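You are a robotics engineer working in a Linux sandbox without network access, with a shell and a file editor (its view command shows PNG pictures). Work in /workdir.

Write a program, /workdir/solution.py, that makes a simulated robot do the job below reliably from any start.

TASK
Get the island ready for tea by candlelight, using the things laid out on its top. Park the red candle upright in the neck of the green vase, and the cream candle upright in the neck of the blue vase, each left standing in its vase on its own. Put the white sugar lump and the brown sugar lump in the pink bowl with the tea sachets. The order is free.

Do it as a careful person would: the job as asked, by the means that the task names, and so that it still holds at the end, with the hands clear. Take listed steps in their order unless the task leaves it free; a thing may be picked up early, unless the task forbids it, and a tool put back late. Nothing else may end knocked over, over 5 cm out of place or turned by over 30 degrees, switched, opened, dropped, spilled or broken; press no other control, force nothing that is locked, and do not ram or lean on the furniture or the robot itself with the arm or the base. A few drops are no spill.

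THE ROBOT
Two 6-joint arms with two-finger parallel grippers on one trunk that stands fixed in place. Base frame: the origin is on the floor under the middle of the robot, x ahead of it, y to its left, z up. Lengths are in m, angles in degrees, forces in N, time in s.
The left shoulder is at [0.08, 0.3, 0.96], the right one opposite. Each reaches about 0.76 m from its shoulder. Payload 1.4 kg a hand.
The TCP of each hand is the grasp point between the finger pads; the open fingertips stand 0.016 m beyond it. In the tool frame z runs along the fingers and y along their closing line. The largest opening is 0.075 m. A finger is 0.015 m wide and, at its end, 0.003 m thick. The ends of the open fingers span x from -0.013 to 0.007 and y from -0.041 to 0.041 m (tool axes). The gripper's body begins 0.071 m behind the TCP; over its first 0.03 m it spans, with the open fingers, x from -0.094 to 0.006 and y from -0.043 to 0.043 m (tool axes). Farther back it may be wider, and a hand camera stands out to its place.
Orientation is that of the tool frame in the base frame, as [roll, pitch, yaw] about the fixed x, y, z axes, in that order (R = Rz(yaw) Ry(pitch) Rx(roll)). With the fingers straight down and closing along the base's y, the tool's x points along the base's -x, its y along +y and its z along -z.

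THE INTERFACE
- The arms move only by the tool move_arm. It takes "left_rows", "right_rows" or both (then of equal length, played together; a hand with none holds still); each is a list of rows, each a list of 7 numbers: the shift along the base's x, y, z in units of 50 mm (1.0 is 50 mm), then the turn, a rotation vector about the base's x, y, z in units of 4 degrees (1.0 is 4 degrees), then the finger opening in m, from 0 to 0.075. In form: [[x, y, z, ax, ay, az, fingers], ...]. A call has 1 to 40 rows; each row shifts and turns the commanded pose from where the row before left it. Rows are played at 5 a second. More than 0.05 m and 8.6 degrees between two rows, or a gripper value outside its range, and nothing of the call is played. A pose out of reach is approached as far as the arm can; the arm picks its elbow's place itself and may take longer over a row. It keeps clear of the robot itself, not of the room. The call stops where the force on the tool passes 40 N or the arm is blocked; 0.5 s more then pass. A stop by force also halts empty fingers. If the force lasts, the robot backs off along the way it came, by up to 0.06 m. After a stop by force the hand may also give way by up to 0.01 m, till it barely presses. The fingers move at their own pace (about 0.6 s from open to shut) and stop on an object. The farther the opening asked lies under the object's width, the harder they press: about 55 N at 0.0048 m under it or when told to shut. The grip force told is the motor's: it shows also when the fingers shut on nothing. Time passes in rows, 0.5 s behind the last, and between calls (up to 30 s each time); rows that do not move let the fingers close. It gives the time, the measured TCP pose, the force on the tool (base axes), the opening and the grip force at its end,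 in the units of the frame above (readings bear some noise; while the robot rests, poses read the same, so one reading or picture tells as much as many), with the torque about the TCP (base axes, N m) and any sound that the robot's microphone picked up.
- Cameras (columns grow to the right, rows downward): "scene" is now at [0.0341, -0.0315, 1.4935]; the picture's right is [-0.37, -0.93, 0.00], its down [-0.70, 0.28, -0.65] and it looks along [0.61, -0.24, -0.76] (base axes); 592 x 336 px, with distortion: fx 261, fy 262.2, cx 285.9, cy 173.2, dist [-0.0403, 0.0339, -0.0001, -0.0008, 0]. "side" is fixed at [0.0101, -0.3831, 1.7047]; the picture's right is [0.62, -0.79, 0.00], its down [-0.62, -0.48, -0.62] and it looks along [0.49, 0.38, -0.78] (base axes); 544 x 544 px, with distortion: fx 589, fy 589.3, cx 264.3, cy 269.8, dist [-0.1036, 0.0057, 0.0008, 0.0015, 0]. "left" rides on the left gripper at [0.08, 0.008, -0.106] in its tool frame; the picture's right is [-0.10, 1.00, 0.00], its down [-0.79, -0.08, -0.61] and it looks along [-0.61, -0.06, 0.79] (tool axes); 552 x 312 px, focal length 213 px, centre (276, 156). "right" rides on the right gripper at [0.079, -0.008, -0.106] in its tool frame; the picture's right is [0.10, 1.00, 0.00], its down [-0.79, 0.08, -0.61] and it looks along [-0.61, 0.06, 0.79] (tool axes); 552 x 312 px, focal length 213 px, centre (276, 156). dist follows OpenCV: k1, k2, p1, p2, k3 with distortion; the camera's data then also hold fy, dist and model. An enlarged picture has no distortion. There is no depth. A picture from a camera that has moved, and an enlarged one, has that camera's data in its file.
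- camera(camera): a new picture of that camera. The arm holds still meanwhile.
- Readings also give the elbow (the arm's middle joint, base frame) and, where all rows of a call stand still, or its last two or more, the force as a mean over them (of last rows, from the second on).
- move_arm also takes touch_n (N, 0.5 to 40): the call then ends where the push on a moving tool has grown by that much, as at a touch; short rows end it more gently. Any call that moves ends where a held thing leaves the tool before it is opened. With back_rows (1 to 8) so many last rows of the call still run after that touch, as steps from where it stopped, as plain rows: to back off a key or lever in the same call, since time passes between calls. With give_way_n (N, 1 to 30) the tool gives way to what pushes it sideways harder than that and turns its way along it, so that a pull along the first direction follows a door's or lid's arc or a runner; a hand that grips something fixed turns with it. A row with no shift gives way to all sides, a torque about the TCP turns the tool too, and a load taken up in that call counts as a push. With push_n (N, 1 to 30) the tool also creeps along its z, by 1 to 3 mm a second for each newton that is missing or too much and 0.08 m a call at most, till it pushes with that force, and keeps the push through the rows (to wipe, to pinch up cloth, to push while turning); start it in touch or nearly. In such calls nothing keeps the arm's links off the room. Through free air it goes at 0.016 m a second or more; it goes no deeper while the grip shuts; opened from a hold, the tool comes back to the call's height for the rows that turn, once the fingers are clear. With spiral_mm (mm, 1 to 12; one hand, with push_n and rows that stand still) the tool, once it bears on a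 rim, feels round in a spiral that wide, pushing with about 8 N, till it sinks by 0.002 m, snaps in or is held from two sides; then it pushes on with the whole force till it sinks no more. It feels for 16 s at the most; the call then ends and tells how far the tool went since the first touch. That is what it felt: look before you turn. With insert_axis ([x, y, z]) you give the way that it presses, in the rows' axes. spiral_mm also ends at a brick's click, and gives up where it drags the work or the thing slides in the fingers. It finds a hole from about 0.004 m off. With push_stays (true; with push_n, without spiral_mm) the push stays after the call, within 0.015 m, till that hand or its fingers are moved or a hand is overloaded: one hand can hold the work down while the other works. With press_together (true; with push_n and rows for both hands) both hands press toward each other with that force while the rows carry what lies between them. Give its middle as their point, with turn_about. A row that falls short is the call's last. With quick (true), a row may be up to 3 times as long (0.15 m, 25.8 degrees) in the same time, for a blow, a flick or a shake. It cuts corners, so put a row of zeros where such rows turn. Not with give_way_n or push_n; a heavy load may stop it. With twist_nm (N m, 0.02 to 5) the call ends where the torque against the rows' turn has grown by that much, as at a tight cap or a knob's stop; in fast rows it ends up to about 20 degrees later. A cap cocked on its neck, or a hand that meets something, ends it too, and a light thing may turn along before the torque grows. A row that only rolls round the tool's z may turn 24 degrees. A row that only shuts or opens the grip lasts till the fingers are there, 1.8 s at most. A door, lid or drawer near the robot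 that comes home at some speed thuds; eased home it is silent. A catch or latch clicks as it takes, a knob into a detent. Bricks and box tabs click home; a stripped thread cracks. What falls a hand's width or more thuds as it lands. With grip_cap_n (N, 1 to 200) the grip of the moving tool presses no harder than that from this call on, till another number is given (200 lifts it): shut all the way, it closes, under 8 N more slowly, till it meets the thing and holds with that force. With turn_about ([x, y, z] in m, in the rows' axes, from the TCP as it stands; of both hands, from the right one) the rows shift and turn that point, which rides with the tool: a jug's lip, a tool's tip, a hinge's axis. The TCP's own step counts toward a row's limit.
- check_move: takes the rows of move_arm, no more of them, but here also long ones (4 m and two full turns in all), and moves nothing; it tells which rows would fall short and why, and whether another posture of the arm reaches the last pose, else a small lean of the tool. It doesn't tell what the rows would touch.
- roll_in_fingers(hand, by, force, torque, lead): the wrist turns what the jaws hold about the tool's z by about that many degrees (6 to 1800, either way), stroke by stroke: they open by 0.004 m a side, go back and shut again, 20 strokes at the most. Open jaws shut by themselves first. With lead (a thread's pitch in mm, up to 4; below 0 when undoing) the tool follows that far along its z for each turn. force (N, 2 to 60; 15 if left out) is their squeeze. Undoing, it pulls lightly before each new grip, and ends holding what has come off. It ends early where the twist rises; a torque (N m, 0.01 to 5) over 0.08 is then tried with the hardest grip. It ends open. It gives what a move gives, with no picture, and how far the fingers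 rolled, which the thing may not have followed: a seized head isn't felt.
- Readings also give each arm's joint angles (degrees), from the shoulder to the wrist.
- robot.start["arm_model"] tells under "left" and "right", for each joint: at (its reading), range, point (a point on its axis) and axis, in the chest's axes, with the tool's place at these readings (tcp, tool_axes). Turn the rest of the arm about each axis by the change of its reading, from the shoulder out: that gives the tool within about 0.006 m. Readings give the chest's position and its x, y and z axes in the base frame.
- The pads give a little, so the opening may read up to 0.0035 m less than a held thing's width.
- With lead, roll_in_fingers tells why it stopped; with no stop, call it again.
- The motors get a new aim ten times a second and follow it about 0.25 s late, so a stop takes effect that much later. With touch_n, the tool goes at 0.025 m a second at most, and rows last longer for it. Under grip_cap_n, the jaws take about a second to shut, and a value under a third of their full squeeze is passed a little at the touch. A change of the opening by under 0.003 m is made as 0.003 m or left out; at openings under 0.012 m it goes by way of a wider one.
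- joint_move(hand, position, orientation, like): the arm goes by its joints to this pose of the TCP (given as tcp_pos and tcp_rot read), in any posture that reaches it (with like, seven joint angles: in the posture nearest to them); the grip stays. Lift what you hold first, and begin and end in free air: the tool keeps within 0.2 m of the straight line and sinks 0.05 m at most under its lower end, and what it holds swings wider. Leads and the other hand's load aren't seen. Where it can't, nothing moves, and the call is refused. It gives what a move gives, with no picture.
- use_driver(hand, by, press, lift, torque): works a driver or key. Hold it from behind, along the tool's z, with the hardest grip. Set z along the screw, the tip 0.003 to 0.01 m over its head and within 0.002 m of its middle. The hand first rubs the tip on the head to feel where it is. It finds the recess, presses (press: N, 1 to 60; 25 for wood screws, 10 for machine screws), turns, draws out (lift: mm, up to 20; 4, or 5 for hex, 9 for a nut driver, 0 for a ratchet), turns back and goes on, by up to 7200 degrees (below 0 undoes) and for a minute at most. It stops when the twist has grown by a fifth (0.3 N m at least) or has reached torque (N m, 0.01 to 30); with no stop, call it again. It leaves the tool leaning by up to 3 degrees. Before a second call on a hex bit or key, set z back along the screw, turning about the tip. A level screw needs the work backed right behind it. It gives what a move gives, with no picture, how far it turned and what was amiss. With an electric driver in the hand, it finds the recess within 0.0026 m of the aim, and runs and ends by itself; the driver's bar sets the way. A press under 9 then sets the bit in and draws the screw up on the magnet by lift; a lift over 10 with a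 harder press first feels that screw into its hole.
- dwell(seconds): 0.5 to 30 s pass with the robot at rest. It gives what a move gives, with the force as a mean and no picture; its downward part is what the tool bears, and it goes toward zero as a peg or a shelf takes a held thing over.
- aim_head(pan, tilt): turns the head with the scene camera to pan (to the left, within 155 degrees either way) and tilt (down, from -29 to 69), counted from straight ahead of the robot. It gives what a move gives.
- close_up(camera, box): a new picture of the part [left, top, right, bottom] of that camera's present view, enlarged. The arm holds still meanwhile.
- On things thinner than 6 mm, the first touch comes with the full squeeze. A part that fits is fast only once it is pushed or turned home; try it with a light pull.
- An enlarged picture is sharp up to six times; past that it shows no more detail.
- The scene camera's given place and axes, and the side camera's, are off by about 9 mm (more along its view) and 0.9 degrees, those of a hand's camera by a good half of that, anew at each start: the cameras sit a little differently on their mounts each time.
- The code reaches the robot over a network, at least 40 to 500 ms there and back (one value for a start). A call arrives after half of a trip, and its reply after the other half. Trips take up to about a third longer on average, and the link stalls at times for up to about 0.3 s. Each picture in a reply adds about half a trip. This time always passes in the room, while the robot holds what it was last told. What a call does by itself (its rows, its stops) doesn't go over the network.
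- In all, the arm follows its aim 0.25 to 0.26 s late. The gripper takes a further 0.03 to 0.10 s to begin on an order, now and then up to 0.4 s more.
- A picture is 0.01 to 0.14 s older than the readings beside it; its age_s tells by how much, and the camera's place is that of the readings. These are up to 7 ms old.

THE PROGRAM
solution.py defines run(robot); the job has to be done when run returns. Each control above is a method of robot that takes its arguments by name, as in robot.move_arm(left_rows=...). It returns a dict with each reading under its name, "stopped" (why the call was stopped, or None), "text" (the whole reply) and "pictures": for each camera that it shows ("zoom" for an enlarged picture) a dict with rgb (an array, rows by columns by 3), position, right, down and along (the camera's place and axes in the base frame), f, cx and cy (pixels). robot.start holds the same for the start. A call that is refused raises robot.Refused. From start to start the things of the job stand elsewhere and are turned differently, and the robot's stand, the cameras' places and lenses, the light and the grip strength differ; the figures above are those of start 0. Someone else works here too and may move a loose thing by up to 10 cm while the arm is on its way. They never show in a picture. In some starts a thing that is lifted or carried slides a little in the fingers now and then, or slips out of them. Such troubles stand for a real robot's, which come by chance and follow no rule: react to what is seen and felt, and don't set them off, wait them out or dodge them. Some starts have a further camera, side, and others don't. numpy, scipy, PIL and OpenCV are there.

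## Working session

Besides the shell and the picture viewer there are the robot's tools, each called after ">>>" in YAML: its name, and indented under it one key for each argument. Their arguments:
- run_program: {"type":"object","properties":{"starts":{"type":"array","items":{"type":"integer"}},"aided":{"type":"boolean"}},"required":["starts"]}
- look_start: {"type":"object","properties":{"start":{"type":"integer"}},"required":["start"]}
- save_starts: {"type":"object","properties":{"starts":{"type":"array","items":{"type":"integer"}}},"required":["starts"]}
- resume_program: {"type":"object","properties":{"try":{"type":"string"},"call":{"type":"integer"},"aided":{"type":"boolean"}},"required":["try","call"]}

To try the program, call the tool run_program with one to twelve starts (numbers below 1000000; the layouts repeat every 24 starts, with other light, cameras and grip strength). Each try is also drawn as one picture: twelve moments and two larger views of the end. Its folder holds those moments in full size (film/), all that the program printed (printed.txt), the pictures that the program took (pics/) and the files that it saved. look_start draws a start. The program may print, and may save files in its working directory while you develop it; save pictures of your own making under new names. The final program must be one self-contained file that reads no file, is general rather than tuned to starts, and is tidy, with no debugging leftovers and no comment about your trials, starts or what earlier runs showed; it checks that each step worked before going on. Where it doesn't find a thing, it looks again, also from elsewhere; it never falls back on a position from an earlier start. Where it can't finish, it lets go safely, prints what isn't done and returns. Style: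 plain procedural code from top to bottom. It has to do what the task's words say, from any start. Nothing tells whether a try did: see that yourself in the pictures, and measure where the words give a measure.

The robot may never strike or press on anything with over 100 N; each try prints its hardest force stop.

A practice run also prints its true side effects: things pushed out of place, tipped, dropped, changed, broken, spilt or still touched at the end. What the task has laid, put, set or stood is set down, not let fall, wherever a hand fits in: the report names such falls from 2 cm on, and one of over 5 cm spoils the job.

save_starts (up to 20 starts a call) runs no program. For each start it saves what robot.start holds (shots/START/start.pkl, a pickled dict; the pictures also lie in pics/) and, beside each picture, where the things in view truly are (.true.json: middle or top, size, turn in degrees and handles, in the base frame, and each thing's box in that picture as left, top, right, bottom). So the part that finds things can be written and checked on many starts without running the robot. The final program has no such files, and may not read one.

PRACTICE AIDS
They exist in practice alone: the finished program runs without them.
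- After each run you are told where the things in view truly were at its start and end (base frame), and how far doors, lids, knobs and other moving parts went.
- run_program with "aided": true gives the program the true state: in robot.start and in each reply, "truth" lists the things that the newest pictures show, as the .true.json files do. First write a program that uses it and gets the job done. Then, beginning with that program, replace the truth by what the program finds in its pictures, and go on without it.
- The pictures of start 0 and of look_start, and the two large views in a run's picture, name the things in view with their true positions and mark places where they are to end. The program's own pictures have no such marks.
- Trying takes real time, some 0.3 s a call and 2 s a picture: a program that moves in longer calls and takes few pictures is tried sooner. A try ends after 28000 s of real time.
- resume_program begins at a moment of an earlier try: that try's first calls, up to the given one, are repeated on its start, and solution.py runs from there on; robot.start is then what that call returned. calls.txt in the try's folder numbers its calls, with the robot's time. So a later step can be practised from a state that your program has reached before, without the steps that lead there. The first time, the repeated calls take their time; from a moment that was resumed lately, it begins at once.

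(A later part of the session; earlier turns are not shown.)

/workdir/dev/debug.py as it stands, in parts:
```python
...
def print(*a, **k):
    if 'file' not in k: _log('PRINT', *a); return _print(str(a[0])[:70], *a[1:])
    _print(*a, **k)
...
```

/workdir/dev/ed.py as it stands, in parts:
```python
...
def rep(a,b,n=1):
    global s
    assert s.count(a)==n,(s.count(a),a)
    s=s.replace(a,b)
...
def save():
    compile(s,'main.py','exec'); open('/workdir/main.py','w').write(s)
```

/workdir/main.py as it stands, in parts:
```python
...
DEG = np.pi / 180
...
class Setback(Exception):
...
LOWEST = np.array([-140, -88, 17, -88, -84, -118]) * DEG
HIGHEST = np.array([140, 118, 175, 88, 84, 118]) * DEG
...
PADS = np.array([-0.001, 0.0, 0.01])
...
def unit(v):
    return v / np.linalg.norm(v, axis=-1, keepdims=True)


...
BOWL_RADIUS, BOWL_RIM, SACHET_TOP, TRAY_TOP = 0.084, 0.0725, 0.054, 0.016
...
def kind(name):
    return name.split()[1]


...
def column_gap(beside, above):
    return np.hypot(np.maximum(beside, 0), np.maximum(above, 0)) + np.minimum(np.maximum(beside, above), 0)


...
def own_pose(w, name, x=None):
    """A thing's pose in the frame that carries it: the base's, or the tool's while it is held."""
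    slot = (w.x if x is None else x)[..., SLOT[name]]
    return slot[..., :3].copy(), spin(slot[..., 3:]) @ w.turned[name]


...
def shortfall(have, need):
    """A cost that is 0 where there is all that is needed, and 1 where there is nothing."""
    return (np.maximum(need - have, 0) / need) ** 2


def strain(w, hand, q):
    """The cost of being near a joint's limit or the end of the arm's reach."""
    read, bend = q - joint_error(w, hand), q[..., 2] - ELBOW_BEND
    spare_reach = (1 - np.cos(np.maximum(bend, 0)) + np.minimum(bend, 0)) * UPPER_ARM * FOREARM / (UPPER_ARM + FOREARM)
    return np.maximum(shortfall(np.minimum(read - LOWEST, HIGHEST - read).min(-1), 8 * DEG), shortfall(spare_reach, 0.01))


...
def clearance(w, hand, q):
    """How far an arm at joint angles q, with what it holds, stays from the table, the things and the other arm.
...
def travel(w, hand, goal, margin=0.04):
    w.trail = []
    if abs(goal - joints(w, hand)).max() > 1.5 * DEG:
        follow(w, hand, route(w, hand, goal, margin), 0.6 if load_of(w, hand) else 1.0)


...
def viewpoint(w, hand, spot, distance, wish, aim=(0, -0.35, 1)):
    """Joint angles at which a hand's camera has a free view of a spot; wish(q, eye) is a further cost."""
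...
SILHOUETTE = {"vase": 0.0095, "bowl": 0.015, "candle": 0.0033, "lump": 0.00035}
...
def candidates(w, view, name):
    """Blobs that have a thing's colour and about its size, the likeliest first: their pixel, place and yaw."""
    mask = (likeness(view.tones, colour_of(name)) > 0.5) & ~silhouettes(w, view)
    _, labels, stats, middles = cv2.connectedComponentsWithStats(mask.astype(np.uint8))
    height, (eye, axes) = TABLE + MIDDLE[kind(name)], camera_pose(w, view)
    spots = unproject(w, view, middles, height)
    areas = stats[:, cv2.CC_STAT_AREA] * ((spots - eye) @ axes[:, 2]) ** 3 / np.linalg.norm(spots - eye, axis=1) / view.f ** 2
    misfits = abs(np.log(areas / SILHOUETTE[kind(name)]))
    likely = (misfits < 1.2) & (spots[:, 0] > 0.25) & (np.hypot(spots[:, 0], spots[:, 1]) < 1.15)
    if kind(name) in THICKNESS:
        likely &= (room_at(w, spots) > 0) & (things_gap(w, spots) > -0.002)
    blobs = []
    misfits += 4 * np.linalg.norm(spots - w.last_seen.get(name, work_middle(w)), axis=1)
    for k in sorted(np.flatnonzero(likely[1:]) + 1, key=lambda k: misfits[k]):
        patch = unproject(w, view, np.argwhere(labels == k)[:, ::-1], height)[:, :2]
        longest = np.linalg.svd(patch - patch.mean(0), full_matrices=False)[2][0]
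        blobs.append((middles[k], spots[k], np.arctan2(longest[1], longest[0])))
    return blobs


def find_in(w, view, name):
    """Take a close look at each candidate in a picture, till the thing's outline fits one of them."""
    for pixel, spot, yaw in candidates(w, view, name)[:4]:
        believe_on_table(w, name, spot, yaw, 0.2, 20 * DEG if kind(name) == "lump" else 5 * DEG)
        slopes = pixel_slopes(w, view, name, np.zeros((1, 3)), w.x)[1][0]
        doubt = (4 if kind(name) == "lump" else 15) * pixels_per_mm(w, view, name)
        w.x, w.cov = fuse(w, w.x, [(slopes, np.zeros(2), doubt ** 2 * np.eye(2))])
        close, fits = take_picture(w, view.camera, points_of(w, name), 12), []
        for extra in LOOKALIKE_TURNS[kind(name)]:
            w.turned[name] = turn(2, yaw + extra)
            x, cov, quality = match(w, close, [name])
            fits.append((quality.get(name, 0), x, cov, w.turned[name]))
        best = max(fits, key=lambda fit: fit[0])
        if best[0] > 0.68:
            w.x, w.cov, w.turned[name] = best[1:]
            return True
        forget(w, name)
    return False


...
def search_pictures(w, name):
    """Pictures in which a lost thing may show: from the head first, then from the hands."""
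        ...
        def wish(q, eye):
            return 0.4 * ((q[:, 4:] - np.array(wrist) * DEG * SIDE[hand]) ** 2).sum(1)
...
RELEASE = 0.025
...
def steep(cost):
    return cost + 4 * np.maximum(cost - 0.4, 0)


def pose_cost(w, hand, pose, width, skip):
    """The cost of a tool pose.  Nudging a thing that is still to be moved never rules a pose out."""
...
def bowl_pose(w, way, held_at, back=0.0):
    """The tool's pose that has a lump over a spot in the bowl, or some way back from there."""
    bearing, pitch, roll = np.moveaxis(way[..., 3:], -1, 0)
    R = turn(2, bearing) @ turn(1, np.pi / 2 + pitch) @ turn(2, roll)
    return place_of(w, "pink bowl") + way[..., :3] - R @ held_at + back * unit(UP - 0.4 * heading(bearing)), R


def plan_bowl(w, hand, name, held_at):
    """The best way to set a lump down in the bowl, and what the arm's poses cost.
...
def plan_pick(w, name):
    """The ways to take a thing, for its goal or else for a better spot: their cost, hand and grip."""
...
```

```bash
cd /workdir; sed -n 1200,1540p main.py
```

```text
    def cost(way):
        tools = [compose(candle_pose(w, vase, way, height), grip) for height in (HOVER, 0.13, 0.07, 0)]
        costs = [pose_cost(w, hand, tool, 0.02, [name]) for tool in tools]
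        costs += [pose_cost(w, hand, tool, OPEN, [name]) for tool in (tools[-1], leaving(tools[-1]))]
        return np.max(costs, 0) + 0.05 * (way[:, 0] - bearing) ** 2 + 4 * way[:, 1] ** 2 + 25 * (way[:, 2] - VASE_FLOOR)

    return minimise(w, cost, [bearing - 1, 0, VASE_FLOOR], [bearing + 1, 13 * DEG, VASE_FLOOR + 0.012], 45, 4)


def bowl_pose(w, way, held_at, back=0.0):
    """The tool's pose that has a lump over a spot in the bowl, or some way back from there."""
    bearing, pitch, roll = np.moveaxis(way[..., 3:], -1, 0)
    R = turn(2, bearing) @ turn(1, np.pi / 2 + pitch) @ turn(2, roll)
    return place_of(w, "pink bowl") + way[..., :3] - R @ held_at + back * unit(UP - 0.4 * heading(bearing)), R


def plan_bowl(w, hand, name, held_at):
    """The best way to set a lump down in the bowl, and what the arm's poses cost.
    The two lumps are to lie side by side on the sachets, as near to the middle as the arm reaches."""
    bearing, low = bearing_to(w, hand, "pink bowl"), SACHET_TOP + 0.012
    lumps = [other for other in w.placed if kind(other) == "lump"]
    aside = heading(bearing + np.pi / 2)[:2]

    def arm_cost(way):
        return np.max([pose_cost(w, hand, bowl_pose(w, way, held_at, back), RELEASE, lumps) for back in (0, 0.025, 0.05)], 0)

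    def cost(way):
        rests = way[:, :2] + ROCKING * way[:, 5:] * aside
        total = (steep(arm_cost(way)) + (np.linalg.norm(rests, axis=1) / 0.032) ** 2
                 + 0.12 * ((way[:, 2] - low) / 0.016) ** 2 + 0.4 * way[:, 5] ** 2)
        if not lumps:
            return total + shortfall(rests @ aside, 0.014)
        apart = way[:, :2] + (place_of(w, "pink bowl") - place_of(w, lumps[0]))[:2]
        return total + shortfall(np.linalg.norm(apart, axis=1) - 0.016, 0.01)

    way = minimise(w, cost, [-0.048, -0.048, low, bearing - 0.6, 0, -0.8],
                   [0.048, 0.048, low + 0.016, bearing + 0.6, 1.2, 0.8], 300, 20)[0]
    return way, arm_cost(way[None])[0]


def final_grips(w, name):
    """For each hand that can bring a thing to its goal, the grips for that and what they cost."""
    found = {}
    for hand in HANDS:
        if kind(name) == "lump":
            grips = any_grips(name)
            way, goal_cost = plan_bowl(w, hand, name, PADS)
            good = np.full(len(grips.cost), goal_cost < 1.2 * AFFORDABLE)
            grips.cost += 0.5 * goal_cost + 0.2 * off_square(grips.tilt * DEG + way[4]) ** 2
        else:
            tilts = np.arange(-10, 26, 5)
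            level = grips_of(name, [0], tilts, [0], [NEAR_WICK])
            grips = grips_of(name, [0], tilts, [-8, 0, 8], [NEAR_WICK])
            goal_costs = [plan_vase(w, hand, name, one_of(level, k))[1] for k in range(len(tilts))]
            good = np.interp(grips.tilt, tilts, goal_costs) < AFFORDABLE
            grips.cost += np.interp(grips.tilt, tilts, goal_costs)
        if good.any():
            found[hand] = SimpleNamespace(pose=one_of(grips, good), cost=grips.cost[good])
    return found


def lying(name, spot):
    """The pose of a thing on the table at a spot: x, y and yaw."""
    return np.concatenate([spot[..., :2], 0 * spot[..., :1] + TABLE + RESTING[kind(name)]], -1), turn(2, spot[..., 2])


def plan_spot(w, hand, name, grip, finals):
    """The best spot to lay a thing down for one of the final grips, and its cost."""
    def cost_by(spot, measure):
        p, R = lying(name, spot)
        centres, radii = load_balls(name, p, R)
        free = np.minimum(room_at(w, centres) - 0.02, things_gap(w, centres, [name])) - radii
        onward = np.full(len(spot), 10.0)
        for other, grips in finals.items():
            best = np.argsort(grips.cost)[:4]
            tools = compose((p[:, None], R[:, None]), one_of(grips, best))
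            onward = np.minimum(onward, (measure(other, tools) + grips.cost[best]).min(1))
        return 1.5 * shortfall(free.min(1), 0.045) + measure(hand, compose((p, R), grip)) + onward

    low, high = [0.25, -0.7, -1.5 * np.pi], [0.75, 0.7, 1.5 * np.pi]
    spots = w.random.uniform(low, high, (20000, 3))
    spots = spots[room_at(w, spots) > 0.03]
    rough = cost_by(spots, lambda which, tool: strain(w, which, solve(which, *tool)))
    return minimise(w, lambda spot: cost_by(spot, lambda which, tool: reach_cost(w, which, name, tool)),
                    low, high, 75, 6, [spots[np.argsort(rough)[:300]]])


def plan_pick(w, name):
    """The ways to take a thing, for its goal or else for a better spot: their cost, hand and grip."""
    finals, pose, plans = final_grips(w, name), thing_pose(w, name), []
    for hand, grips in finals.items():
        reach = reach_cost(w, hand, name, compose(pose, grips.pose))
        k = np.argmin(steep(reach) + grips.cost)
        if reach[k] < 1.3 * AFFORDABLE:
            plans.append((steep(reach[k]) + grips.cost[k], hand, one_of(grips, k)))
    if finals and not any(plan[0] < AFFORDABLE for plan in plans):
        grips = any_grips(name)
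        for hand in HANDS:
            reach = reach_cost(w, hand, name, compose(pose, grips.pose))
            for k in {np.argmin(steep(reach) + grips.cost + 100 * half) for half in (grips.side < 180, grips.side >= 180)}:
                if reach[k] < 1.3 * AFFORDABLE:
                    onward = plan_spot(w, hand, name, one_of(grips, k), finals)[1]
                    plans.append((steep(reach[k]) + grips.cost[k] + onward + 0.4, hand, one_of(grips, k)))
    return plans


# ---------------------------------------------------------------- handling

def settle(w, hand, target, tolerance, lever=0.03, tries=5):
    """Bring the tool to the pose that target() gives, making up for the give and the friction of the joints."""
    w.trail.append((hand, *tool_pose(w, hand)))
    for _ in range(tries):
        (p, R), (now_p, now_R) = target(), tool_pose(w, hand)
        if np.linalg.norm(p - now_p) + lever * Rotation.from_matrix(R @ now_R.T).magnitude() < tolerance:
            return
        glide(w, hand, p, R)


def back_out(w):
    """Take a hand back along the way by which it has closed in on something."""
    while w.trail:
        glide(w, *w.trail.pop())


def held_grip(w, name):
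    return reverse(own_pose(w, name))


def check_load(w, hand, name, watchers, changes):
    """See how a candle lies in the fingers, beginning from each of some changes: a swing and a slide."""
    views = [take_picture(w, camera, points_of(w, name), 25) for camera in (hand, *watchers)]
    (p, R), x, cov, fits = own_pose(w, name), w.x, w.cov, []
    for swing, slide in [(0, 0)] + changes:
        w.x, w.cov = x.copy(), cov.copy()
        believe(w, name, PADS + turn(1, swing) @ (p + slide * R[:, 0] - PADS), turn(1, swing) @ R, [0.0005] * 6, hand)
        loosen_load(w, name)
        for view in views:
            observe(w, view, [name])
        fit = sum(agreement(w, view, name, *visible_outline(w, view, name, w.x)[1:3]) for view in views)
        fits.append((fit - 0.5 * abs(swing) - 0.15 * bool(slide), w.x, w.cov, w.turned[name]))
    w.x, w.cov, w.turned[name] = max(fits, key=lambda fit: fit[0])[1:]


def let_go(w, hand, name, width, retreat):
    w.trail = [(hand, *retreat)]
    believe(w, name, *thing_pose(w, name), [0.006] * 3 + [4 * DEG] * 3)
    w.sought.clear()
    set_fingers(w, hand, width)
    back_out(w)


def lifted(w, hand):
    """A pose over the tool's present one that keeps the hand and its load clear of the things around."""
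    p, R = tool_pose(w, hand)
    places = p + 0.055 * UP + np.vstack([np.zeros(3), 0.02 * heading(np.arange(8) * np.pi / 4)])
    q = solve(hand, places, R)
    return places[np.argmin(shortfall(clearance(w, hand, q), 0.03) + strain(w, hand, q))], R


def pick(w, hand, name, grip):
    def target(height):
        return lambda: above(compose(thing_pose(w, name), grip), height)

    w.picks[name] += 1
    set_fingers(w, hand, spread(w, name))
    travel(w, hand, solve(hand, *target(0.06)()))
    review(w)
    look(w, hand)
    for height in (0.025, 0.01, 0):
        points = np.vstack([points_of(w, name), points_of(w, hand + " fingers")])
        if not any(name in look(w, camera, points).seen for camera in (hand, "scene")):
            lose(w, name)
            raise Setback(f"the {name} is not where it was")
        if reach_cost(w, hand, name, target(0)()) > 1.7 * AFFORDABLE:
            raise Setback(f"the {name} needs another grip")
        settle(w, hand, target(height), 0.004 if height > 0.02 else 0.002)
    set_fingers(w, hand, 0.0)
    if abs(w.width[hand] - THICKNESS[kind(name)]) > 0.006:
        set_fingers(w, hand, spread(w, name))
        lose(w, name)
        raise Setback(f"the fingers missed the {name}")
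    p = compose(reverse(tool_pose(w, hand)), thing_pose(w, name))[0] * [1, 0, 1]
    squared = grip[1].T @ turn(2, off_square(np.arctan2(grip[1][1, 1], grip[1][0, 1])))
    believe(w, name, p, squared, [0.002, 0.0005, 0.002, DEG, 2 * DEG, DEG], hand)
    w.trail, w.deliveries = [(hand, *lifted(w, hand))], 0
    back_out(w)
    if kind(name) == "candle":
        check_load(w, hand, name, ["scene"], SLIDES)


def set_down(w, hand, name):
    """Lay a held thing on the table, where it can be taken anew for its goal."""
    spot = plan_spot(w, hand, name, held_grip(w, name), final_grips(w, name) if GOALS[name] in w.turned else {})[0]

    def target(height):
        p, R = compose(lying(name, spot), held_grip(w, name))
        tips = p[2] + min(R[2] @ [x, 0, 0.016] for x in (-0.005, 0.006))
        return p + max(height, TABLE + 0.001 - tips) * UP, R

    travel(w, hand, solve(hand, *target(0.045)))
    review(w)
    if kind(name) == "candle":
        check_load(w, hand, name, ["scene"], SWINGS)
    look(w, hand)
    settle(w, hand, lambda: target(0.01), 0.003, 0.1)
    look(w, "scene", points_of(w, name))
    settle(w, hand, lambda: target(-0.001), 0.003, tries=2)
    let_go(w, hand, name, spread(w, name), above(tool_pose(w, hand), 0.06))
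    believe_on_table(w, name, place_of(w, name), spot[2], 0.006, 4 * DEG)
    if name not in look(w, hand, points_of(w, name)).seen:
        lose(w, name)


def put_in_bowl(w, hand, name, way):
    def target(back):
        return lambda: bowl_pose(w, way, own_pose(w, name)[0], back)

    travel(w, hand, solve(hand, *target(0.05)()), 0.03)
    review(w)
    for back, tolerance in ((0.018, 0.004), (0, 0.0025)):
        if "pink bowl" not in look(w, hand).seen | look(w, "scene", points_of(w, "pink bowl")).seen:
            lose(w, "pink bowl")
            raise Setback("the pink bowl is not where it was")
        settle(w, hand, target(back), tolerance)
    let_go(w, hand, name, RELEASE, target(0.05)())
    lose(w, name)


def stand_in_vase(w, hand, name, way):
    """Lower a candle into its vase, step by step under the eyes of the head and of the other hand."""
    vase, watcher = GOALS[name], OTHER[hand]

    def target(height):
        return lambda: compose(candle_pose(w, vase, way, height), held_grip(w, name))

    def watch():
        points = np.vstack([points_of(w, name), points_of(w, vase)])
        seen = look(w, watcher, points).seen | look(w, "scene", points).seen
        if vase not in seen:
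            lose(w, vase)
            raise Setback(f"the {vase} is not where it was")
        if name not in seen and points_of(w, name)[:, 2].min() > TABLE + VASE_RIM:
            raise Setback(f"the {name} cannot be seen over its vase")

    def from_the_side(q, eye):
        across = unit((eye - mouth) * [1, 1, 0]) @ unit((w.head.at - mouth) * [1, 1, 0])
        lowered = arm_gap(w, hand, chain(watcher, q).p, solve(hand, *target(0)()))
        return 0.5 * across ** 2 + 0.5 * unit(eye - mouth)[:, 2] ** 2 + 4 * shortfall(lowered, 0.12)

    travel(w, hand, solve(hand, *target(HOVER)()))
    review(w)
    mouth = place_of(w, vase) + (VASE_RIM + 0.02) * UP
    travel(w, watcher, viewpoint(w, watcher, mouth, 0.3, from_the_side, (0, -0.25, 1)), 0.06)
    look(w, watcher)
    check_load(w, hand, name, [watcher, "scene"], SWINGS)
    way, cost = plan_vase(w, hand, name, held_grip(w, name))
    if cost > 1.4 * AFFORDABLE:
        raise Setback(f"the {name} has slid in the fingers")
    for height in (VASE_RIM + 0.012, 0.135, 0.09, 0.03, 0):
        watch()
        settle(w, hand, target(height), 0.004, 0.17)
    let_go(w, hand, name, OPEN, leaving(tool_pose(w, hand)))
    lose(w, name)


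def deliver(w, hand, name):
    """Bring a held thing to its goal, or else lay it down."""
    w.deliveries += 1
    if GOALS[name] in w.turned and w.deliveries <= MOST_DELIVERIES:
        if kind(name) == "lump":
            way, cost = plan_bowl(w, hand, name, own_pose(w, name)[0])
        else:
            way, cost = plan_vase(w, hand, name, held_grip(w, name))
        if cost < 1.4 * AFFORDABLE:
            return (put_in_bowl if kind(name) == "lump" else stand_in_vase)(w, hand, name, way)
    set_down(w, hand, name)


def fetch(w):
    """Pick up the thing that is easiest to bring nearer to its goal, the lumps for choice; tells whether there was one."""
    review(w)
    plans = []
    for name, goal in GOALS.items():
        if name in w.turned and goal in w.turned and name not in w.placed and w.picks[name] < MOST_PICKS:
            plans += [(cost + 0.5 * (kind(name) == "candle"), hand, name, grip) for cost, hand, grip in plan_pick(w, name)]
        if any(plan[0] < 0.5 for plan in plans):
            break
    if plans:
        _, hand, name, grip = min(plans, key=lambda plan: plan[0])
        park(w, OTHER[hand])
        pick(w, hand, name, grip)
    return bool(plans)


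def advance(w):
    """Take the next step of the job; tells whether there was one."""
    for name in THINGS:
        if name not in w.turned and name not in w.sought:
            find(w, name)
    for hand in HANDS:
        if load_of(w, hand):
            deliver(w, hand, load_of(w, hand))
            return True
    return fetch(w)


def clear_hand(w, hand):
    """Lay down what a hand still holds and take it away."""
    if load_of(w, hand):
        set_down(w, hand, load_of(w, hand))
    park(w, hand)


def persist(w, most, step, *details):
    """Repeat a step while it meets with a setback or tells that there is more to do, but not for ever."""
    for _ in range(most):
        try:
            back_out(w)
            if not step(w, *details):
                return
        except (Setback, w.robot.Refused) as setback:
            print("setback:", setback)


def run(robot):
    w = new_world(robot)
    persist(w, 4, survey)
    for hand in HANDS:
        persist(w, 3, calibrate, hand)
    persist(w, 60, advance)
    for hand in HANDS:
        persist(w, 5, clear_hand, hand)
    for name, goal in GOALS.items():
        if name not in w.placed:
            print(f"not done: the {name} has not been seen in the {goal}")
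```

```bash
cd /workdir; cat dev/debug.py; cat dev/qstat.py; ls; ls -d */ | head -30
```

```text
# ================================================================ DEV HOOK (not part of the final program)
import pickle as _pickle, time as _time, traceback as _tb
np.set_printoptions(precision=1, suppress=True, linewidth=200)
_D = SimpleNamespace(log=None, n=0, truth=[], calls=0, t=0, w=None, last=None, pics=[])
def _log(*a):
    if _D.log is None: _D.log = open('log.txt', 'w')
    print(f'[c{_D.calls} t{_D.t:.0f} cpu{_time.process_time():.0f}]', *a, file=_D.log, flush=True)
class _Robot:
    def __init__(s, r): s._r = r; s.start = r.start; s.Refused = r.Refused
    def __getattr__(s, k):
        f = getattr(s._r, k)
        def g(**kw):
            rep = f(**kw); _D.calls += 1; _D.t = rep.get('t', _D.t); _D.last = rep
            if rep.get('truth'): _D.truth = rep['truth']
            if k == 'move_arm':
                h = 'left' if 'left_rows' in kw else 'right'
                _log('   move', h, len(kw[h + '_rows']), 'q', rep[h + '_joint angles'], 'F', rep[h + '_contact_force'], 'w', rep[h + '_gripper_width'], rep[h + '_finger_force'], (rep['stopped'] or '')[:90], [l for l in rep['text'].splitlines() if 'sound' in l or 'heard' in l or 'reach' in l] or '', {a: rep[a] for a in rep if 'sound' in a or 'heard' in a} or '')
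            return rep
        return g
def _truth_of(w, name):
    key = {'vase': 'vase', 'bowl': 'tea bowl', 'candle': 'dinner candle', 'lump': 'brown sugar lump' if name[0] == 'b' else 'sugar lump'}[kind(name)]
    tr = _D.truth['things'] if isinstance(_D.truth, dict) else _D.truth
    c = [t for t in tr if t['name'] == key and 'centre' in t]
    if not c: return None
    p = place_of(w, name)
    return min(c, key=lambda t: np.linalg.norm(np.array(t['centre'][:2]) - p[:2]))
def _err(w, name):
    if kind(name) == 'fingers' or name not in w.turned: return ''
    t = _truth_of(w, name)
    p, R = thing_pose(w, name)
    if t is None: return f'at {p*1000}'
    e = (p - t['centre']) * 1000
    if kind(name) in ('vase', 'bowl'): return f'e{e[:2]}'
    yaw = np.degrees(np.arctan2(R[1, 0], R[0, 0])); m = 90 if kind(name) == 'lump' else 360
    return f"e{e} yaw{(yaw - t.get('yaw', 0) + m / 2) % m - m / 2:.0f}" + (f" tilt est{np.degrees(np.arcsin(R[2,0])):.1f} true{t.get('tilt')}" if kind(name) == 'candle' and (t.get('tilt') or w.holder[name]) else '')
_take_picture, _view_of = take_picture, view_of
def view_of(camera, picture):
    v = _view_of(camera, picture); v.rgb = picture['rgb']; v.picture = picture; return v
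def take_picture(w, camera, points=None, margin=8):
    v = _take_picture(w, camera, points, margin); _D.n += 1; v.n = _D.n
    cv2.imwrite(f'v{v.n:03d}_{camera}.jpg', v.rgb[..., ::-1])
    if _SAVE:
        st = {k: x for k, x in vars(w).items() if k not in ('robot', 'room', 'head')}
        _pickle.dump((st, v.camera, v.picture, w.wood.get(camera), _D.truth), open(f'v{v.n:03d}.pkl', 'wb'))
    return v
def _draw(w, view, good, bad):
    im = view.rgb[..., ::-1].copy()
    for names, col in ((good, (0, 255, 0)), (bad, (255, 0, 255))):
        for name in names:
            if name in w.turned or kind(name) == 'fingers':
                for u in visible_outline(w, view, name, w.x)[1]: im[int(round(u[1])), int(round(u[0]))] = col
    cv2.imwrite(f'v{view.n:03d}_{view.camera}.jpg', im, [cv2.IMWRITE_JPEG_QUALITY, 95])
_match, _observe, _find_in, _map_table, _route, _new_world = match, observe, find_in, map_table, route, new_world
def match(w, view, names):
    r = _match(w, view, names); _D.q = r[2]; _D.qs.update({k: v for k, v in r[2].items()}); _D.view = view
    if len(names) == 1: _D.tried.append((view.n, round(float(r[2].get(names[0], -1)), 2)))
    return r
_D.qs = {}; _D.tried = []
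def observe(w, view, names, *a, **k):
    _D.qs = {}
    seen, missed = _observe(w, view, names, *a, **k)
    if _D.quiet: return seen, missed
    _log(f'v{view.n} {view.camera} f{view.f:.0f}', '; '.join(f"{n} {_D.qs[n]:.2f} {_err(w, n)}" for n in seen), ('MISSED ' + '; '.join(f'{n} {_D.qs.get(n,-1):.2f}' for n in missed)) if missed else '')
    _draw(w, view, seen, missed)
    return seen, missed
def find_in(w, view, name, *a, **k):
    _D.tried = []
    ok = _find_in(w, view, name, *a, **k)
    _log(f'find {name} in v{view.n}', ok, _D.tried, _err(w, name))
    if ok: _draw(w, _D.view, [name], [])
    return ok
def map_table(w):
    _map_table(w); cv2.imwrite('room.png', np.clip(w.room * 1500 + 60 * (w.room > 0), 0, 255).astype(np.uint8)[::-1, ::-1]); np.save('room.npy', w.room)
def route(w, hand, goal, margin):
    t = _time.process_time(); q = _route(w, hand, goal, margin); c = clearance(w, hand, q)
    _log(f'route {hand} to', np.degrees(goal), 'clear', c[::len(c) // 8] * 1000, f'min {c.min()*1000:.0f} cpu {_time.process_time() - t:.1f}')
    return q
def new_world(robot):
    _D.w = _new_world(robot); return _D.w
def _state(w):
    sd = np.sqrt(np.diag(w.cov))
    for k in SLOT:
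        if kind(k) in ('mount', 'offset'):
            u = np.array([1000] * 3 + [1 / DEG] * 3) if kind(k) == 'mount' else 1 / DEG
            _log(k, w.x[SLOT[k]] * u, '+-', sd[SLOT[k]] * u)
def _wrap(fn):
    f = globals().get(fn)
    if f is None: return
    def g(w, *a, **k):
        _log('>>', fn, *[x for x in a if isinstance(x, str)])
        r = f(w, *a, **k)
        if fn in ('calibrate',): _state(w)
        return r
    globals()[fn] = g
for _fn in ('calibrate', 'survey', 'fetch', 'pick', 'deliver', 'set_down', 'put_in_bowl', 'stand_in_vase', 'find', 'clear_hand'): _wrap(_fn)
_print = print
def print(*a, **k):
    if 'file' not in k: _log('PRINT', *a); return _print(str(a[0])[:70], *a[1:])
    _print(*a, **k)
_SAVE = True
_run = run
def run(robot):
    try:
        _run(_Robot(robot))
    except BaseException:
        _log(_tb.format_exc()); raise
    finally:
        if _D.w is not None: _state(_D.w)
        _print('calls', _D.calls, 'pics', _D.n, 't', _D.t, 'cpu', round(_time.process_time()))
_settle, _glide, _plan_pick, _plan_bowl, _plan_vase, _plan_spot = settle, glide, plan_pick, plan_bowl, plan_vase, plan_spot
def glide(w, hand, p, R, **k):
    q0 = joints(w, hand); _glide(w, hand, p, R, **k); a = tool_pose(w, hand)
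    _log('   glide asked', np.degrees(solve(hand, p, R) - q0), 'miss', (a[0] - p) * 1000, 'dq', np.degrees(joints(w, hand) - solve(hand, p, R)), 'lead', np.degrees(w.aim[hand] - w.read[hand]))
def plan_pick(w, name):
    t = _time.process_time(); _D.quiet = True; rs = _plan_pick(w, name); _D.quiet = False
    r = min(rs, key=lambda r: r[0], default=None)
    _log('plan_pick', name, r and f"{r[0]:.2f} {r[1]} {r[2][0] * 1000} q{np.degrees(solve(r[1], *compose(thing_pose(w, name), r[2]))).round()}", f'cpu {_time.process_time() - t:.1f}')
    return rs
_D.quiet = False
def plan_bowl(w, hand, name, *a):
    r = _plan_bowl(w, hand, name, *a); _D.quiet or _log('  plan_bowl', hand, r[0][:3] * 1000, np.degrees(r[0][3:]), f'{r[1]:.2f}'); return r
def plan_vase(w, hand, name, *a):
    r = _plan_vase(w, hand, name, *a)
    if not _D.quiet: _log('  plan_vase', hand, np.degrees(r[0][:2]), f'{r[0][2]*1000:.0f} {r[1]:.2f}')
    return r
def plan_spot(w, hand, name, *a):
    r = _plan_spot(w, hand, name, *a); _log('  plan_spot', hand, r[0][:2] * 1000, f'{np.degrees(r[0][2]):.0f} {r[1]:.2f}'); return r
_find_at_goal = find_at_goal
def find_at_goal(w, name):
    r = _find_at_goal(w, name); _log('AT GOAL', name, r, _err(w, name)); return r
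_final_grips = final_grips
def final_grips(w, name):
    q = _D.quiet; _D.quiet = True; r = _final_grips(w, name); _D.quiet = q; return r
_check_load = check_load
def check_load(w, hand, name, *a):
    p0, R0 = own_pose(w, name); _D.quiet = True; _check_load(w, hand, name, *a); _D.quiet = False; p, R = own_pose(w, name)
    _log(f'check_load v{_D.n}', name, p0 * 1000, '->', p * 1000, 'turn', np.degrees(Rotation.from_matrix(R @ R0.T).as_rotvec()), _err(w, name))
import re,glob,sys,collections,numpy as np
Q=collections.defaultdict(list)
for pre in sys.argv[1:]:
  for d in sorted(glob.glob(f'../runs/{pre}*')):
    for l in open(d+'/log.txt'):
        m=re.search(r'\] v(\d+) (\w+) f(\d+) (.*)',l)
        if not m: continue
        rest=m.group(4); seen,_,miss=rest.partition('MISSED')
        for part,flag in ((seen,0),(miss,1)):
            for n,q in re.findall(r'(\w+ (?:vase|bowl|candle|lump|fingers)) (-?\d\.\d\d)',part):
                Q[(n,'head' if m.group(2)=='scene' else 'hand')].append((float(q),flag,d.split('/')[-1].replace('_start',':'),int(m.group(1))))
for k in sorted(Q):
    v=sorted(Q[k]); q=np.array([a[0] for a in v])
    print(k,len(v),'missed',sum(a[1] for a in v),'p2/10/50',np.percentile(q,[2,10,50]).round(2),' '.join(f"{a[2]}v{a[3]}={a[0]}" for a in v if a[1])[:400])
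dev
main.py
pics
runs
shots
solution.py
start0
dev/
pics/
runs/
shots/
start0/
```

```bash
cd /workdir/dev; cat > pickq.py <<'EOF'
import re,glob,sys,collections,numpy as np
Q=collections.defaultdict(list)
for pre in sys.argv[1:]:
  for d in sorted(glob.glob(f'../runs/{pre}*')):
    cur=None
    for l in open(d+'/log.txt'):
        m=re.search(r'>> (\w+)(.*)',l)
        if m:
            cur=None
            if m.group(1)=='pick': cur=' '.join(m.group(2).split()[1:3]); k=0
            continue
        if 'check_load' in l: cur=None
        if not cur: continue
        m=re.search(r'\] v(\d+) (\w+) f(\d+) (.*)',l)
        if not m or m.group(2)=='scene': continue
        k+=1
        if k==1: continue
        mm=re.search(cur+r' (-?\d\.\d\d)',m.group(4))
        Q[cur].append((float(mm.group(1)) if mm else -1,d.split('/')[-1].replace('_start',':'),int(m.group(1)),k))
for k in sorted(Q):
    v=sorted(Q[k]); q=np.array([a[0] for a in v])
    print(k,len(v),np.percentile(q,[2,10,50]).round(2),' '.join(f"{a[1]}v{a[2]}k{a[3]}={a[0]}" for a in v[:12]))
EOF
ls ../runs | tail -30; python pickq.py 012 013 014
```

```text
012_start30
012_start31
012_start37
012_start39
012_start44
012_start47
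013_start32
013_start35
013_start36
013_start38
013_start40
013_start41
013_start42
013_start43
013_start49
013_start50
013_start61
013_start68
014_start40
014_start45
014_start46
014_start51
014_start52
014_start53
014_start54
014_start55
014_start56
014_start57
014_start58
014_start59
brown lump 99 [0.73 0.75 0.96] 012:28v44k2=0.72 013:41v45k3=0.72 013:50v46k4=0.73 014:53v46k4=0.73 012:26v45k3=0.74 012:26v46k4=0.74 012:37v46k4=0.74 013:49v45k3=0.74 013:49v46k4=0.74 013:50v45k3=0.74 013:61v46k4=0.75 014:51v46k4=0.75
cream candle 192 [0.66 0.81 0.96] 014:54v110k4=0.57 012:30v119k4=0.62 014:55v110k4=0.62 012:30v118k3=0.64 014:54v109k3=0.67 014:56v110k4=0.68 014:46v141k4=0.69 014:52v110k4=0.69 014:52v118k4=0.69 014:59v110k4=0.73 014:52v117k3=0.75 013:42v110k4=0.77
red candle 218 [-1.    0.98  1.  ] 013:40v69k3=-1 013:40v76k3=-1 013:40v83k3=-1 013:40v90k3=-1 013:40v97k3=-1 013:40v104k3=-1 013:40v111k3=-1 013:40v57k3=0.0 013:41v57k3=0.0 014:40v57k3=0.0 014:45v81k3=0.07 014:45v97k4=0.47
white lump 117 [0.4  0.59 0.95] 012:47v58k4=0.25 012:39v42k4=0.36 012:47v34k4=0.39 012:47v42k4=0.41 012:47v50k4=0.41 012:39v34k4=0.43 012:39v50k4=0.45 012:39v58k4=0.46 012:47v49k3=0.56 012:47v57k3=0.56 012:47v66k4=0.57 012:47v33k3=0.58
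```

```bash
cd /workdir; awk 'length>120 {print FILENAME": "FNR": "length": "$0}' main.py; python -m pyflakes main.py 2>&1 | head; python - <<'EOF'
import ast,re,collections
src=open('/workdir/main.py').read()
t=ast.parse(src)
names=[]
for n in t.body:
    if isinstance(n,(ast.FunctionDef,ast.ClassDef)): names.append(n.name)
    if isinstance(n,ast.Assign):
        for x in n.targets:
            names+= [y.id for y in ast.walk(x) if isinstance(y,ast.Name)]
for n in names:
    c=len(re.findall(r'\b'+n+r'\b',src))
    if c<2: print('unused',n)
for f in ast.walk(t):
    if isinstance(f,ast.FunctionDef):
        st={x.id for x in ast.walk(f) if isinstance(x,ast.Name) and isinstance(x.ctx,ast.Store)}|{a.arg for a in f.args.args}
        ld={x.id for x in ast.walk(f) if isinstance(x,ast.Name) and isinstance(x.ctx,ast.Load)}
        if st-ld-{'_'}: print(f.name,st-ld-{'_'})
for a in set(re.findall(r'\bw\.(\w+)',src)): print(a,len(re.findall(r'\bw\.'+a+r'\b',src)),end='; ')
EOF
```

```text
main.py: 173: 123:           "lump": [np.array([(x, y, z) for x in (-0.0076, 0.0076) for y in (-0.0076, 0.0076) for z in (-0.0068, 0.0068)])]}
main.py: 176: 126: FINGERTIP = np.array([(x, y, z) for z, back, front, thick in [(0.016, -0.005, 0.006, 0.0024), (-0.012, -0.026, 0.007, 0.0066)]
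main.py: 211: 122:     return np.minimum(wall - 0.002, np.minimum(column_gap(r - 0.06, h - SACHET_TOP), column_gap(r - 0.125, h - TRAY_TOP)))
main.py: 554: 124:         covered |= (np.linalg.norm(offset - along[..., None] * toward[..., None, :], axis=-1) < 1.1 * radii + 0.003).any(-1)
main.py: 686: 131:                 own = 4 * (error ** 2 + (0.05 / sharpness[found]) ** 2) * (1 + (offsets / max(1.5 * error, reach / 2.5)) ** 2) ** 2
main.py: 731: 122:     return np.maximum(shortfall(np.minimum(read - LOWEST, HIGHEST - read).min(-1), 8 * DEG), shortfall(spare_reach, 0.01))
main.py: 879: 122:         return (10 * (1 - unit(sight) @ unit(np.array(aim))) + 0.5 * np.log(np.linalg.norm(sight, axis=1) / distance) ** 2
main.py: 902: 126:     areas = stats[:, cv2.CC_STAT_AREA] * ((spots - eye) @ axes[:, 2]) ** 3 / np.linalg.norm(spots - eye, axis=1) / view.f ** 2
main.py: 957: 125:             travel(w, hand, viewpoint(w, hand, tile, 0.35, lambda q, eye: 0.5 * np.linalg.norm((eye - tile)[:, :2], axis=1)))
main.py: 978: 124:     """Take a patch of a lump's colour in the allowed part of the bowl, at least so many millimetres wide, for that lump."""
main.py: 981: 123:     _, labels, stats, _ = cv2.connectedComponentsWithStats(cv2.morphologyEx(mask, cv2.MORPH_OPEN, np.ones((width, width))))
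main.py: 1033: 122:     if any(find_in(w, view, name) for view in search_pictures(w, name)) and name == "pink bowl" and w.bowl_before is None:
main.py: 1225: 125:         return np.max([pose_cost(w, hand, bowl_pose(w, way, held_at, back), RELEASE, lumps) for back in (0, 0.025, 0.05)], 0)
main.py: 1300: 123:             for k in {np.argmin(steep(reach) + grips.cost + 100 * half) for half in (grips.side < 180, grips.side >= 180)}:
main.py: 1480: 123:     """Pick up the thing that is easiest to bring nearer to its goal, the lumps for choice; tells whether there was one."""
main.py: 1485: 123:             plans += [(cost + 0.5 * (kind(name) == "candle"), hand, name, grip) for cost, hand, grip in plan_pick(w, name)]
python3.13: No module named pyflakes
unused run
find_in {'pixel'}
plan_bowl {'name'}
wish {'eye'}
cov 18; deliveries 3; grip 2; x 21; aim 6; placed 11; trail 6; picks 2; width 6; head 3; turned 25; random 5; sought 5; robot 6; bowl_before 3; last_seen 7; room 4; read 7; holder 8; wood 3; 
```

```bash
cd /workdir/dev; cat ed.py; cat > tidy1.py <<'EOF'
from ed import *
rep('''          "lump": [np.array([(x, y, z) for x in (-0.0076, 0.0076) for y in (-0.0076, 0.0076) for z in (-0.0068, 0.0068)])]}''',
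'''          "lump": [np.array([(x, y, z) for x in (-1, 1) for y in (-1, 1) for z in (-1, 1)]) * [0.0076, 0.0076, 0.0068]]}''')
rep('''FINGERTIP = np.array([(x, y, z) for z, back, front, thick in [(0.016, -0.005, 0.006, 0.0024), (-0.012, -0.026, 0.007, 0.0066)]
                      for x in (back, front) for y in (0, thick)])''',
'''FINGER_SECTIONS = [(0.016, -0.005, 0.006, 0.0024), (-0.012, -0.026, 0.007, 0.0066)]
FINGERTIP = np.array([(x, y, z) for z, back, front, thick in FINGER_SECTIONS
                      for x in (back, front) for y in (0, thick)])''')
rep('''    return np.minimum(wall - 0.002, np.minimum(column_gap(r - 0.06, h - SACHET_TOP), column_gap(r - 0.125, h - TRAY_TOP)))''',
'''    sachets, tray = column_gap(r - 0.06, h - SACHET_TOP), column_gap(r - 0.125, h - TRAY_TOP)
    return np.minimum(wall - 0.002, np.minimum(sachets, tray))''')
rep('''        covered |= (np.linalg.norm(offset - along[..., None] * toward[..., None, :], axis=-1) < 1.1 * radii + 0.003).any(-1)''',
'''        aside = np.linalg.norm(offset - along[..., None] * toward[..., None, :], axis=-1)
        covered |= (aside < 1.1 * radii + 0.003).any(-1)''')
rep('''                own = 4 * (error ** 2 + (0.05 / sharpness[found]) ** 2) * (1 + (offsets / max(1.5 * error, reach / 2.5)) ** 2) ** 2
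''','''                outlying = (1 + (offsets / max(1.5 * error, reach / 2.5)) ** 2) ** 2
                own = 4 * (error ** 2 + (0.05 / sharpness[found]) ** 2) * outlying
''')
rep('''    return np.maximum(shortfall(np.minimum(read - LOWEST, HIGHEST - read).min(-1), 8 * DEG), shortfall(spare_reach, 0.01))''',
'''    spare_turn = np.minimum(read - LOWEST, HIGHEST - read).min(-1)
    return np.maximum(shortfall(spare_turn, 8 * DEG), shortfall(spare_reach, 0.01))''')
rep('''        return (10 * (1 - unit(sight) @ unit(np.array(aim))) + 0.5 * np.log(np.linalg.norm(sight, axis=1) / distance) ** 2
                + 8 * shortfall(clearance(w, hand, q), 0.07) + strain(w, hand, q) + 0.1 * blocked + wish(q, eye))''',
'''        off_aim, off_range = 1 - unit(sight) @ unit(np.array(aim)), np.log(np.linalg.norm(sight, axis=1) / distance)
        return (10 * off_aim + 0.5 * off_range ** 2 + 8 * shortfall(clearance(w, hand, q), 0.07)
                + strain(w, hand, q) + 0.1 * blocked + wish(q, eye))''')
rep('''    areas = stats[:, cv2.CC_STAT_AREA] * ((spots - eye) @ axes[:, 2]) ** 3 / np.linalg.norm(spots - eye, axis=1) / view.f ** 2
    misfits = abs(np.log(areas / SILHOUETTE[kind(name)]))''',
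'''    pixel_areas = ((spots - eye) @ axes[:, 2]) ** 3 / np.linalg.norm(spots - eye, axis=1) / view.f ** 2
    misfits = abs(np.log(stats[:, cv2.CC_STAT_AREA] * pixel_areas / SILHOUETTE[kind(name)]))''')
rep('''the likeliest first: their pixel, place and yaw."""''','''the likeliest first: their place and yaw."""''')
rep('''blobs.append((middles[k], spots[k], np.arctan2''','''blobs.append((spots[k], np.arctan2''')
rep('''    for pixel, spot, yaw in candidates''','''    for spot, yaw in candidates''')
rep('''            travel(w, hand, viewpoint(w, hand, tile, 0.35, lambda q, eye: 0.5 * np.linalg.norm((eye - tile)[:, :2], axis=1)))
''','''            overhead = viewpoint(w, hand, tile, 0.35, lambda q, eye: 0.5 * np.linalg.norm((eye - tile)[:, :2], axis=1))
            travel(w, hand, overhead)
''')
rep('''"""Take a patch of a lump's colour in the allowed part of the bowl, at least so many millimetres wide, for that lump."""''',
'''"""Take a patch of a lump's colour in the allowed part of the bowl for that lump, if it is so many mm wide."""''')
rep('''    _, labels, stats, _ = cv2.connectedComponentsWithStats(cv2.morphologyEx(mask, cv2.MORPH_OPEN, np.ones((width, width))))
''','''    mask = cv2.morphologyEx(mask, cv2.MORPH_OPEN, np.ones((width, width)))
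    _, labels, stats, _ = cv2.connectedComponentsWithStats(mask)
''')
rep('''    if any(find_in(w, view, name) for view in search_pictures(w, name)) and name == "pink bowl" and w.bowl_before is None:
''','''    found = any(find_in(w, view, name) for view in search_pictures(w, name))
    if found and name == "pink bowl" and w.bowl_before is None:
''')
rep('''        return np.max([pose_cost(w, hand, bowl_pose(w, way, held_at, back), RELEASE, lumps) for back in (0, 0.025, 0.05)], 0)
''','''        poses = [bowl_pose(w, way, held_at, back) for back in (0, 0.025, 0.05)]
        return np.max([pose_cost(w, hand, pose, RELEASE, lumps) for pose in poses], 0)
''')
rep('''            for k in {np.argmin(steep(reach) + grips.cost + 100 * half) for half in (grips.side < 180, grips.side >= 180)}:
''','''            halves = grips.side < 180, grips.side >= 180
            for k in {np.argmin(steep(reach) + grips.cost + 100 * half) for half in halves}:
''')
rep('''"""Pick up the thing that is easiest to bring nearer to its goal, the lumps for choice; tells whether there was one."""''',
'''"""Pick up the thing that is easiest to bring nearer to its goal, lumps first; tells whether there was one."""''')
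rep('''            plans += [(cost + 0.5 * (kind(name) == "candle"), hand, name, grip) for cost, hand, grip in plan_pick(w, name)]
''','''            later = 0.5 * (kind(name) == "candle")
            plans += [(cost + later, hand, name, grip) for cost, hand, grip in plan_pick(w, name)]
''')
rep('def plan_bowl(w, hand, name, held_at):','def plan_bowl(w, hand, held_at):')
rep('plan_bowl(w, hand, name, PADS)','plan_bowl(w, hand, PADS)')
rep('plan_bowl(w, hand, name, own_pose(w, name)[0])','plan_bowl(w, hand, own_pose(w, name)[0])')
save()
EOF
python tidy1.py; sed -i 's/^def plan_bowl(w, hand, name, \*a):/def plan_bowl(w, hand, *a):/; s/_plan_bowl(w, hand, name, \*a)/_plan_bowl(w, hand, *a)/' debug.py; grep -n plan_bowl *.py | grep -v '^main_' ; awk 'length>120 {print FNR": "length}' ../main.py; cat build.sh
```

```text
"""tiny edit helper: from ed import *; rep/cut; save()"""
s=open('/workdir/main.py').read()
def rep(a,b,n=1):
    global s
    assert s.count(a)==n,(s.count(a),a)
    s=s.replace(a,b)
def cut(a,b,new):
    global s
    assert s.count(a)==1,(s.count(a),a)
    i=s.index(a); j=s.index(b,i) if b else len(s)
    s=s[:i]+new+s[j:]
def save():
    compile(s,'main.py','exec'); open('/workdir/main.py','w').write(s)
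debug.py:112:_settle, _glide, _plan_pick, _plan_bowl, _plan_vase, _plan_spot = settle, glide, plan_pick, plan_bowl, plan_vase, plan_spot
debug.py:122:def plan_bowl(w, hand, *a):
debug.py:123:    r = _plan_bowl(w, hand, *a); _D.quiet or _log('  plan_bowl', hand, r[0][:3] * 1000, np.degrees(r[0][3:]), f'{r[1]:.2f}'); return r
lumps.py:10:        if 'plan_bowl' in l: way=l.split('plan_bowl')[1]
pb.py:8:        a,c=plan_bowl(w,hand,'white lump',PADS)
pb.py:10:        b,d=plan_bowl(w,hand,'brown lump',PADS)
plantest.py:31:            for h in f: way,c=plan_bowl(w,h,name,np.array([0,0,.01])); print('     bowl',h,(way[:3]*1000).round(),np.degrees(way[3:]).round(),round(c,2))
tidy1.py:62:rep('def plan_bowl(w, hand, name, held_at):','def plan_bowl(w, hand, held_at):')
tidy1.py:63:rep('plan_bowl(w, hand, name, PADS)','plan_bowl(w, hand, PADS)')
tidy1.py:64:rep('plan_bowl(w, hand, name, own_pose(w, name)[0])','plan_bowl(w, hand, own_pose(w, name)[0])')
#!/bin/sh
cd /workdir && cat main.py dev/debug.py "$@" > solution.py && python3 -c "import ast;ast.parse(open('solution.py').read())" && wc -l main.py
```

```bash
cd /workdir; dev/build.sh; df -h . | tail -1; du -sh runs
```

```text
1547 main.py
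/dev/vda        252G   11G   71G  13% /
8.8G	runs
```

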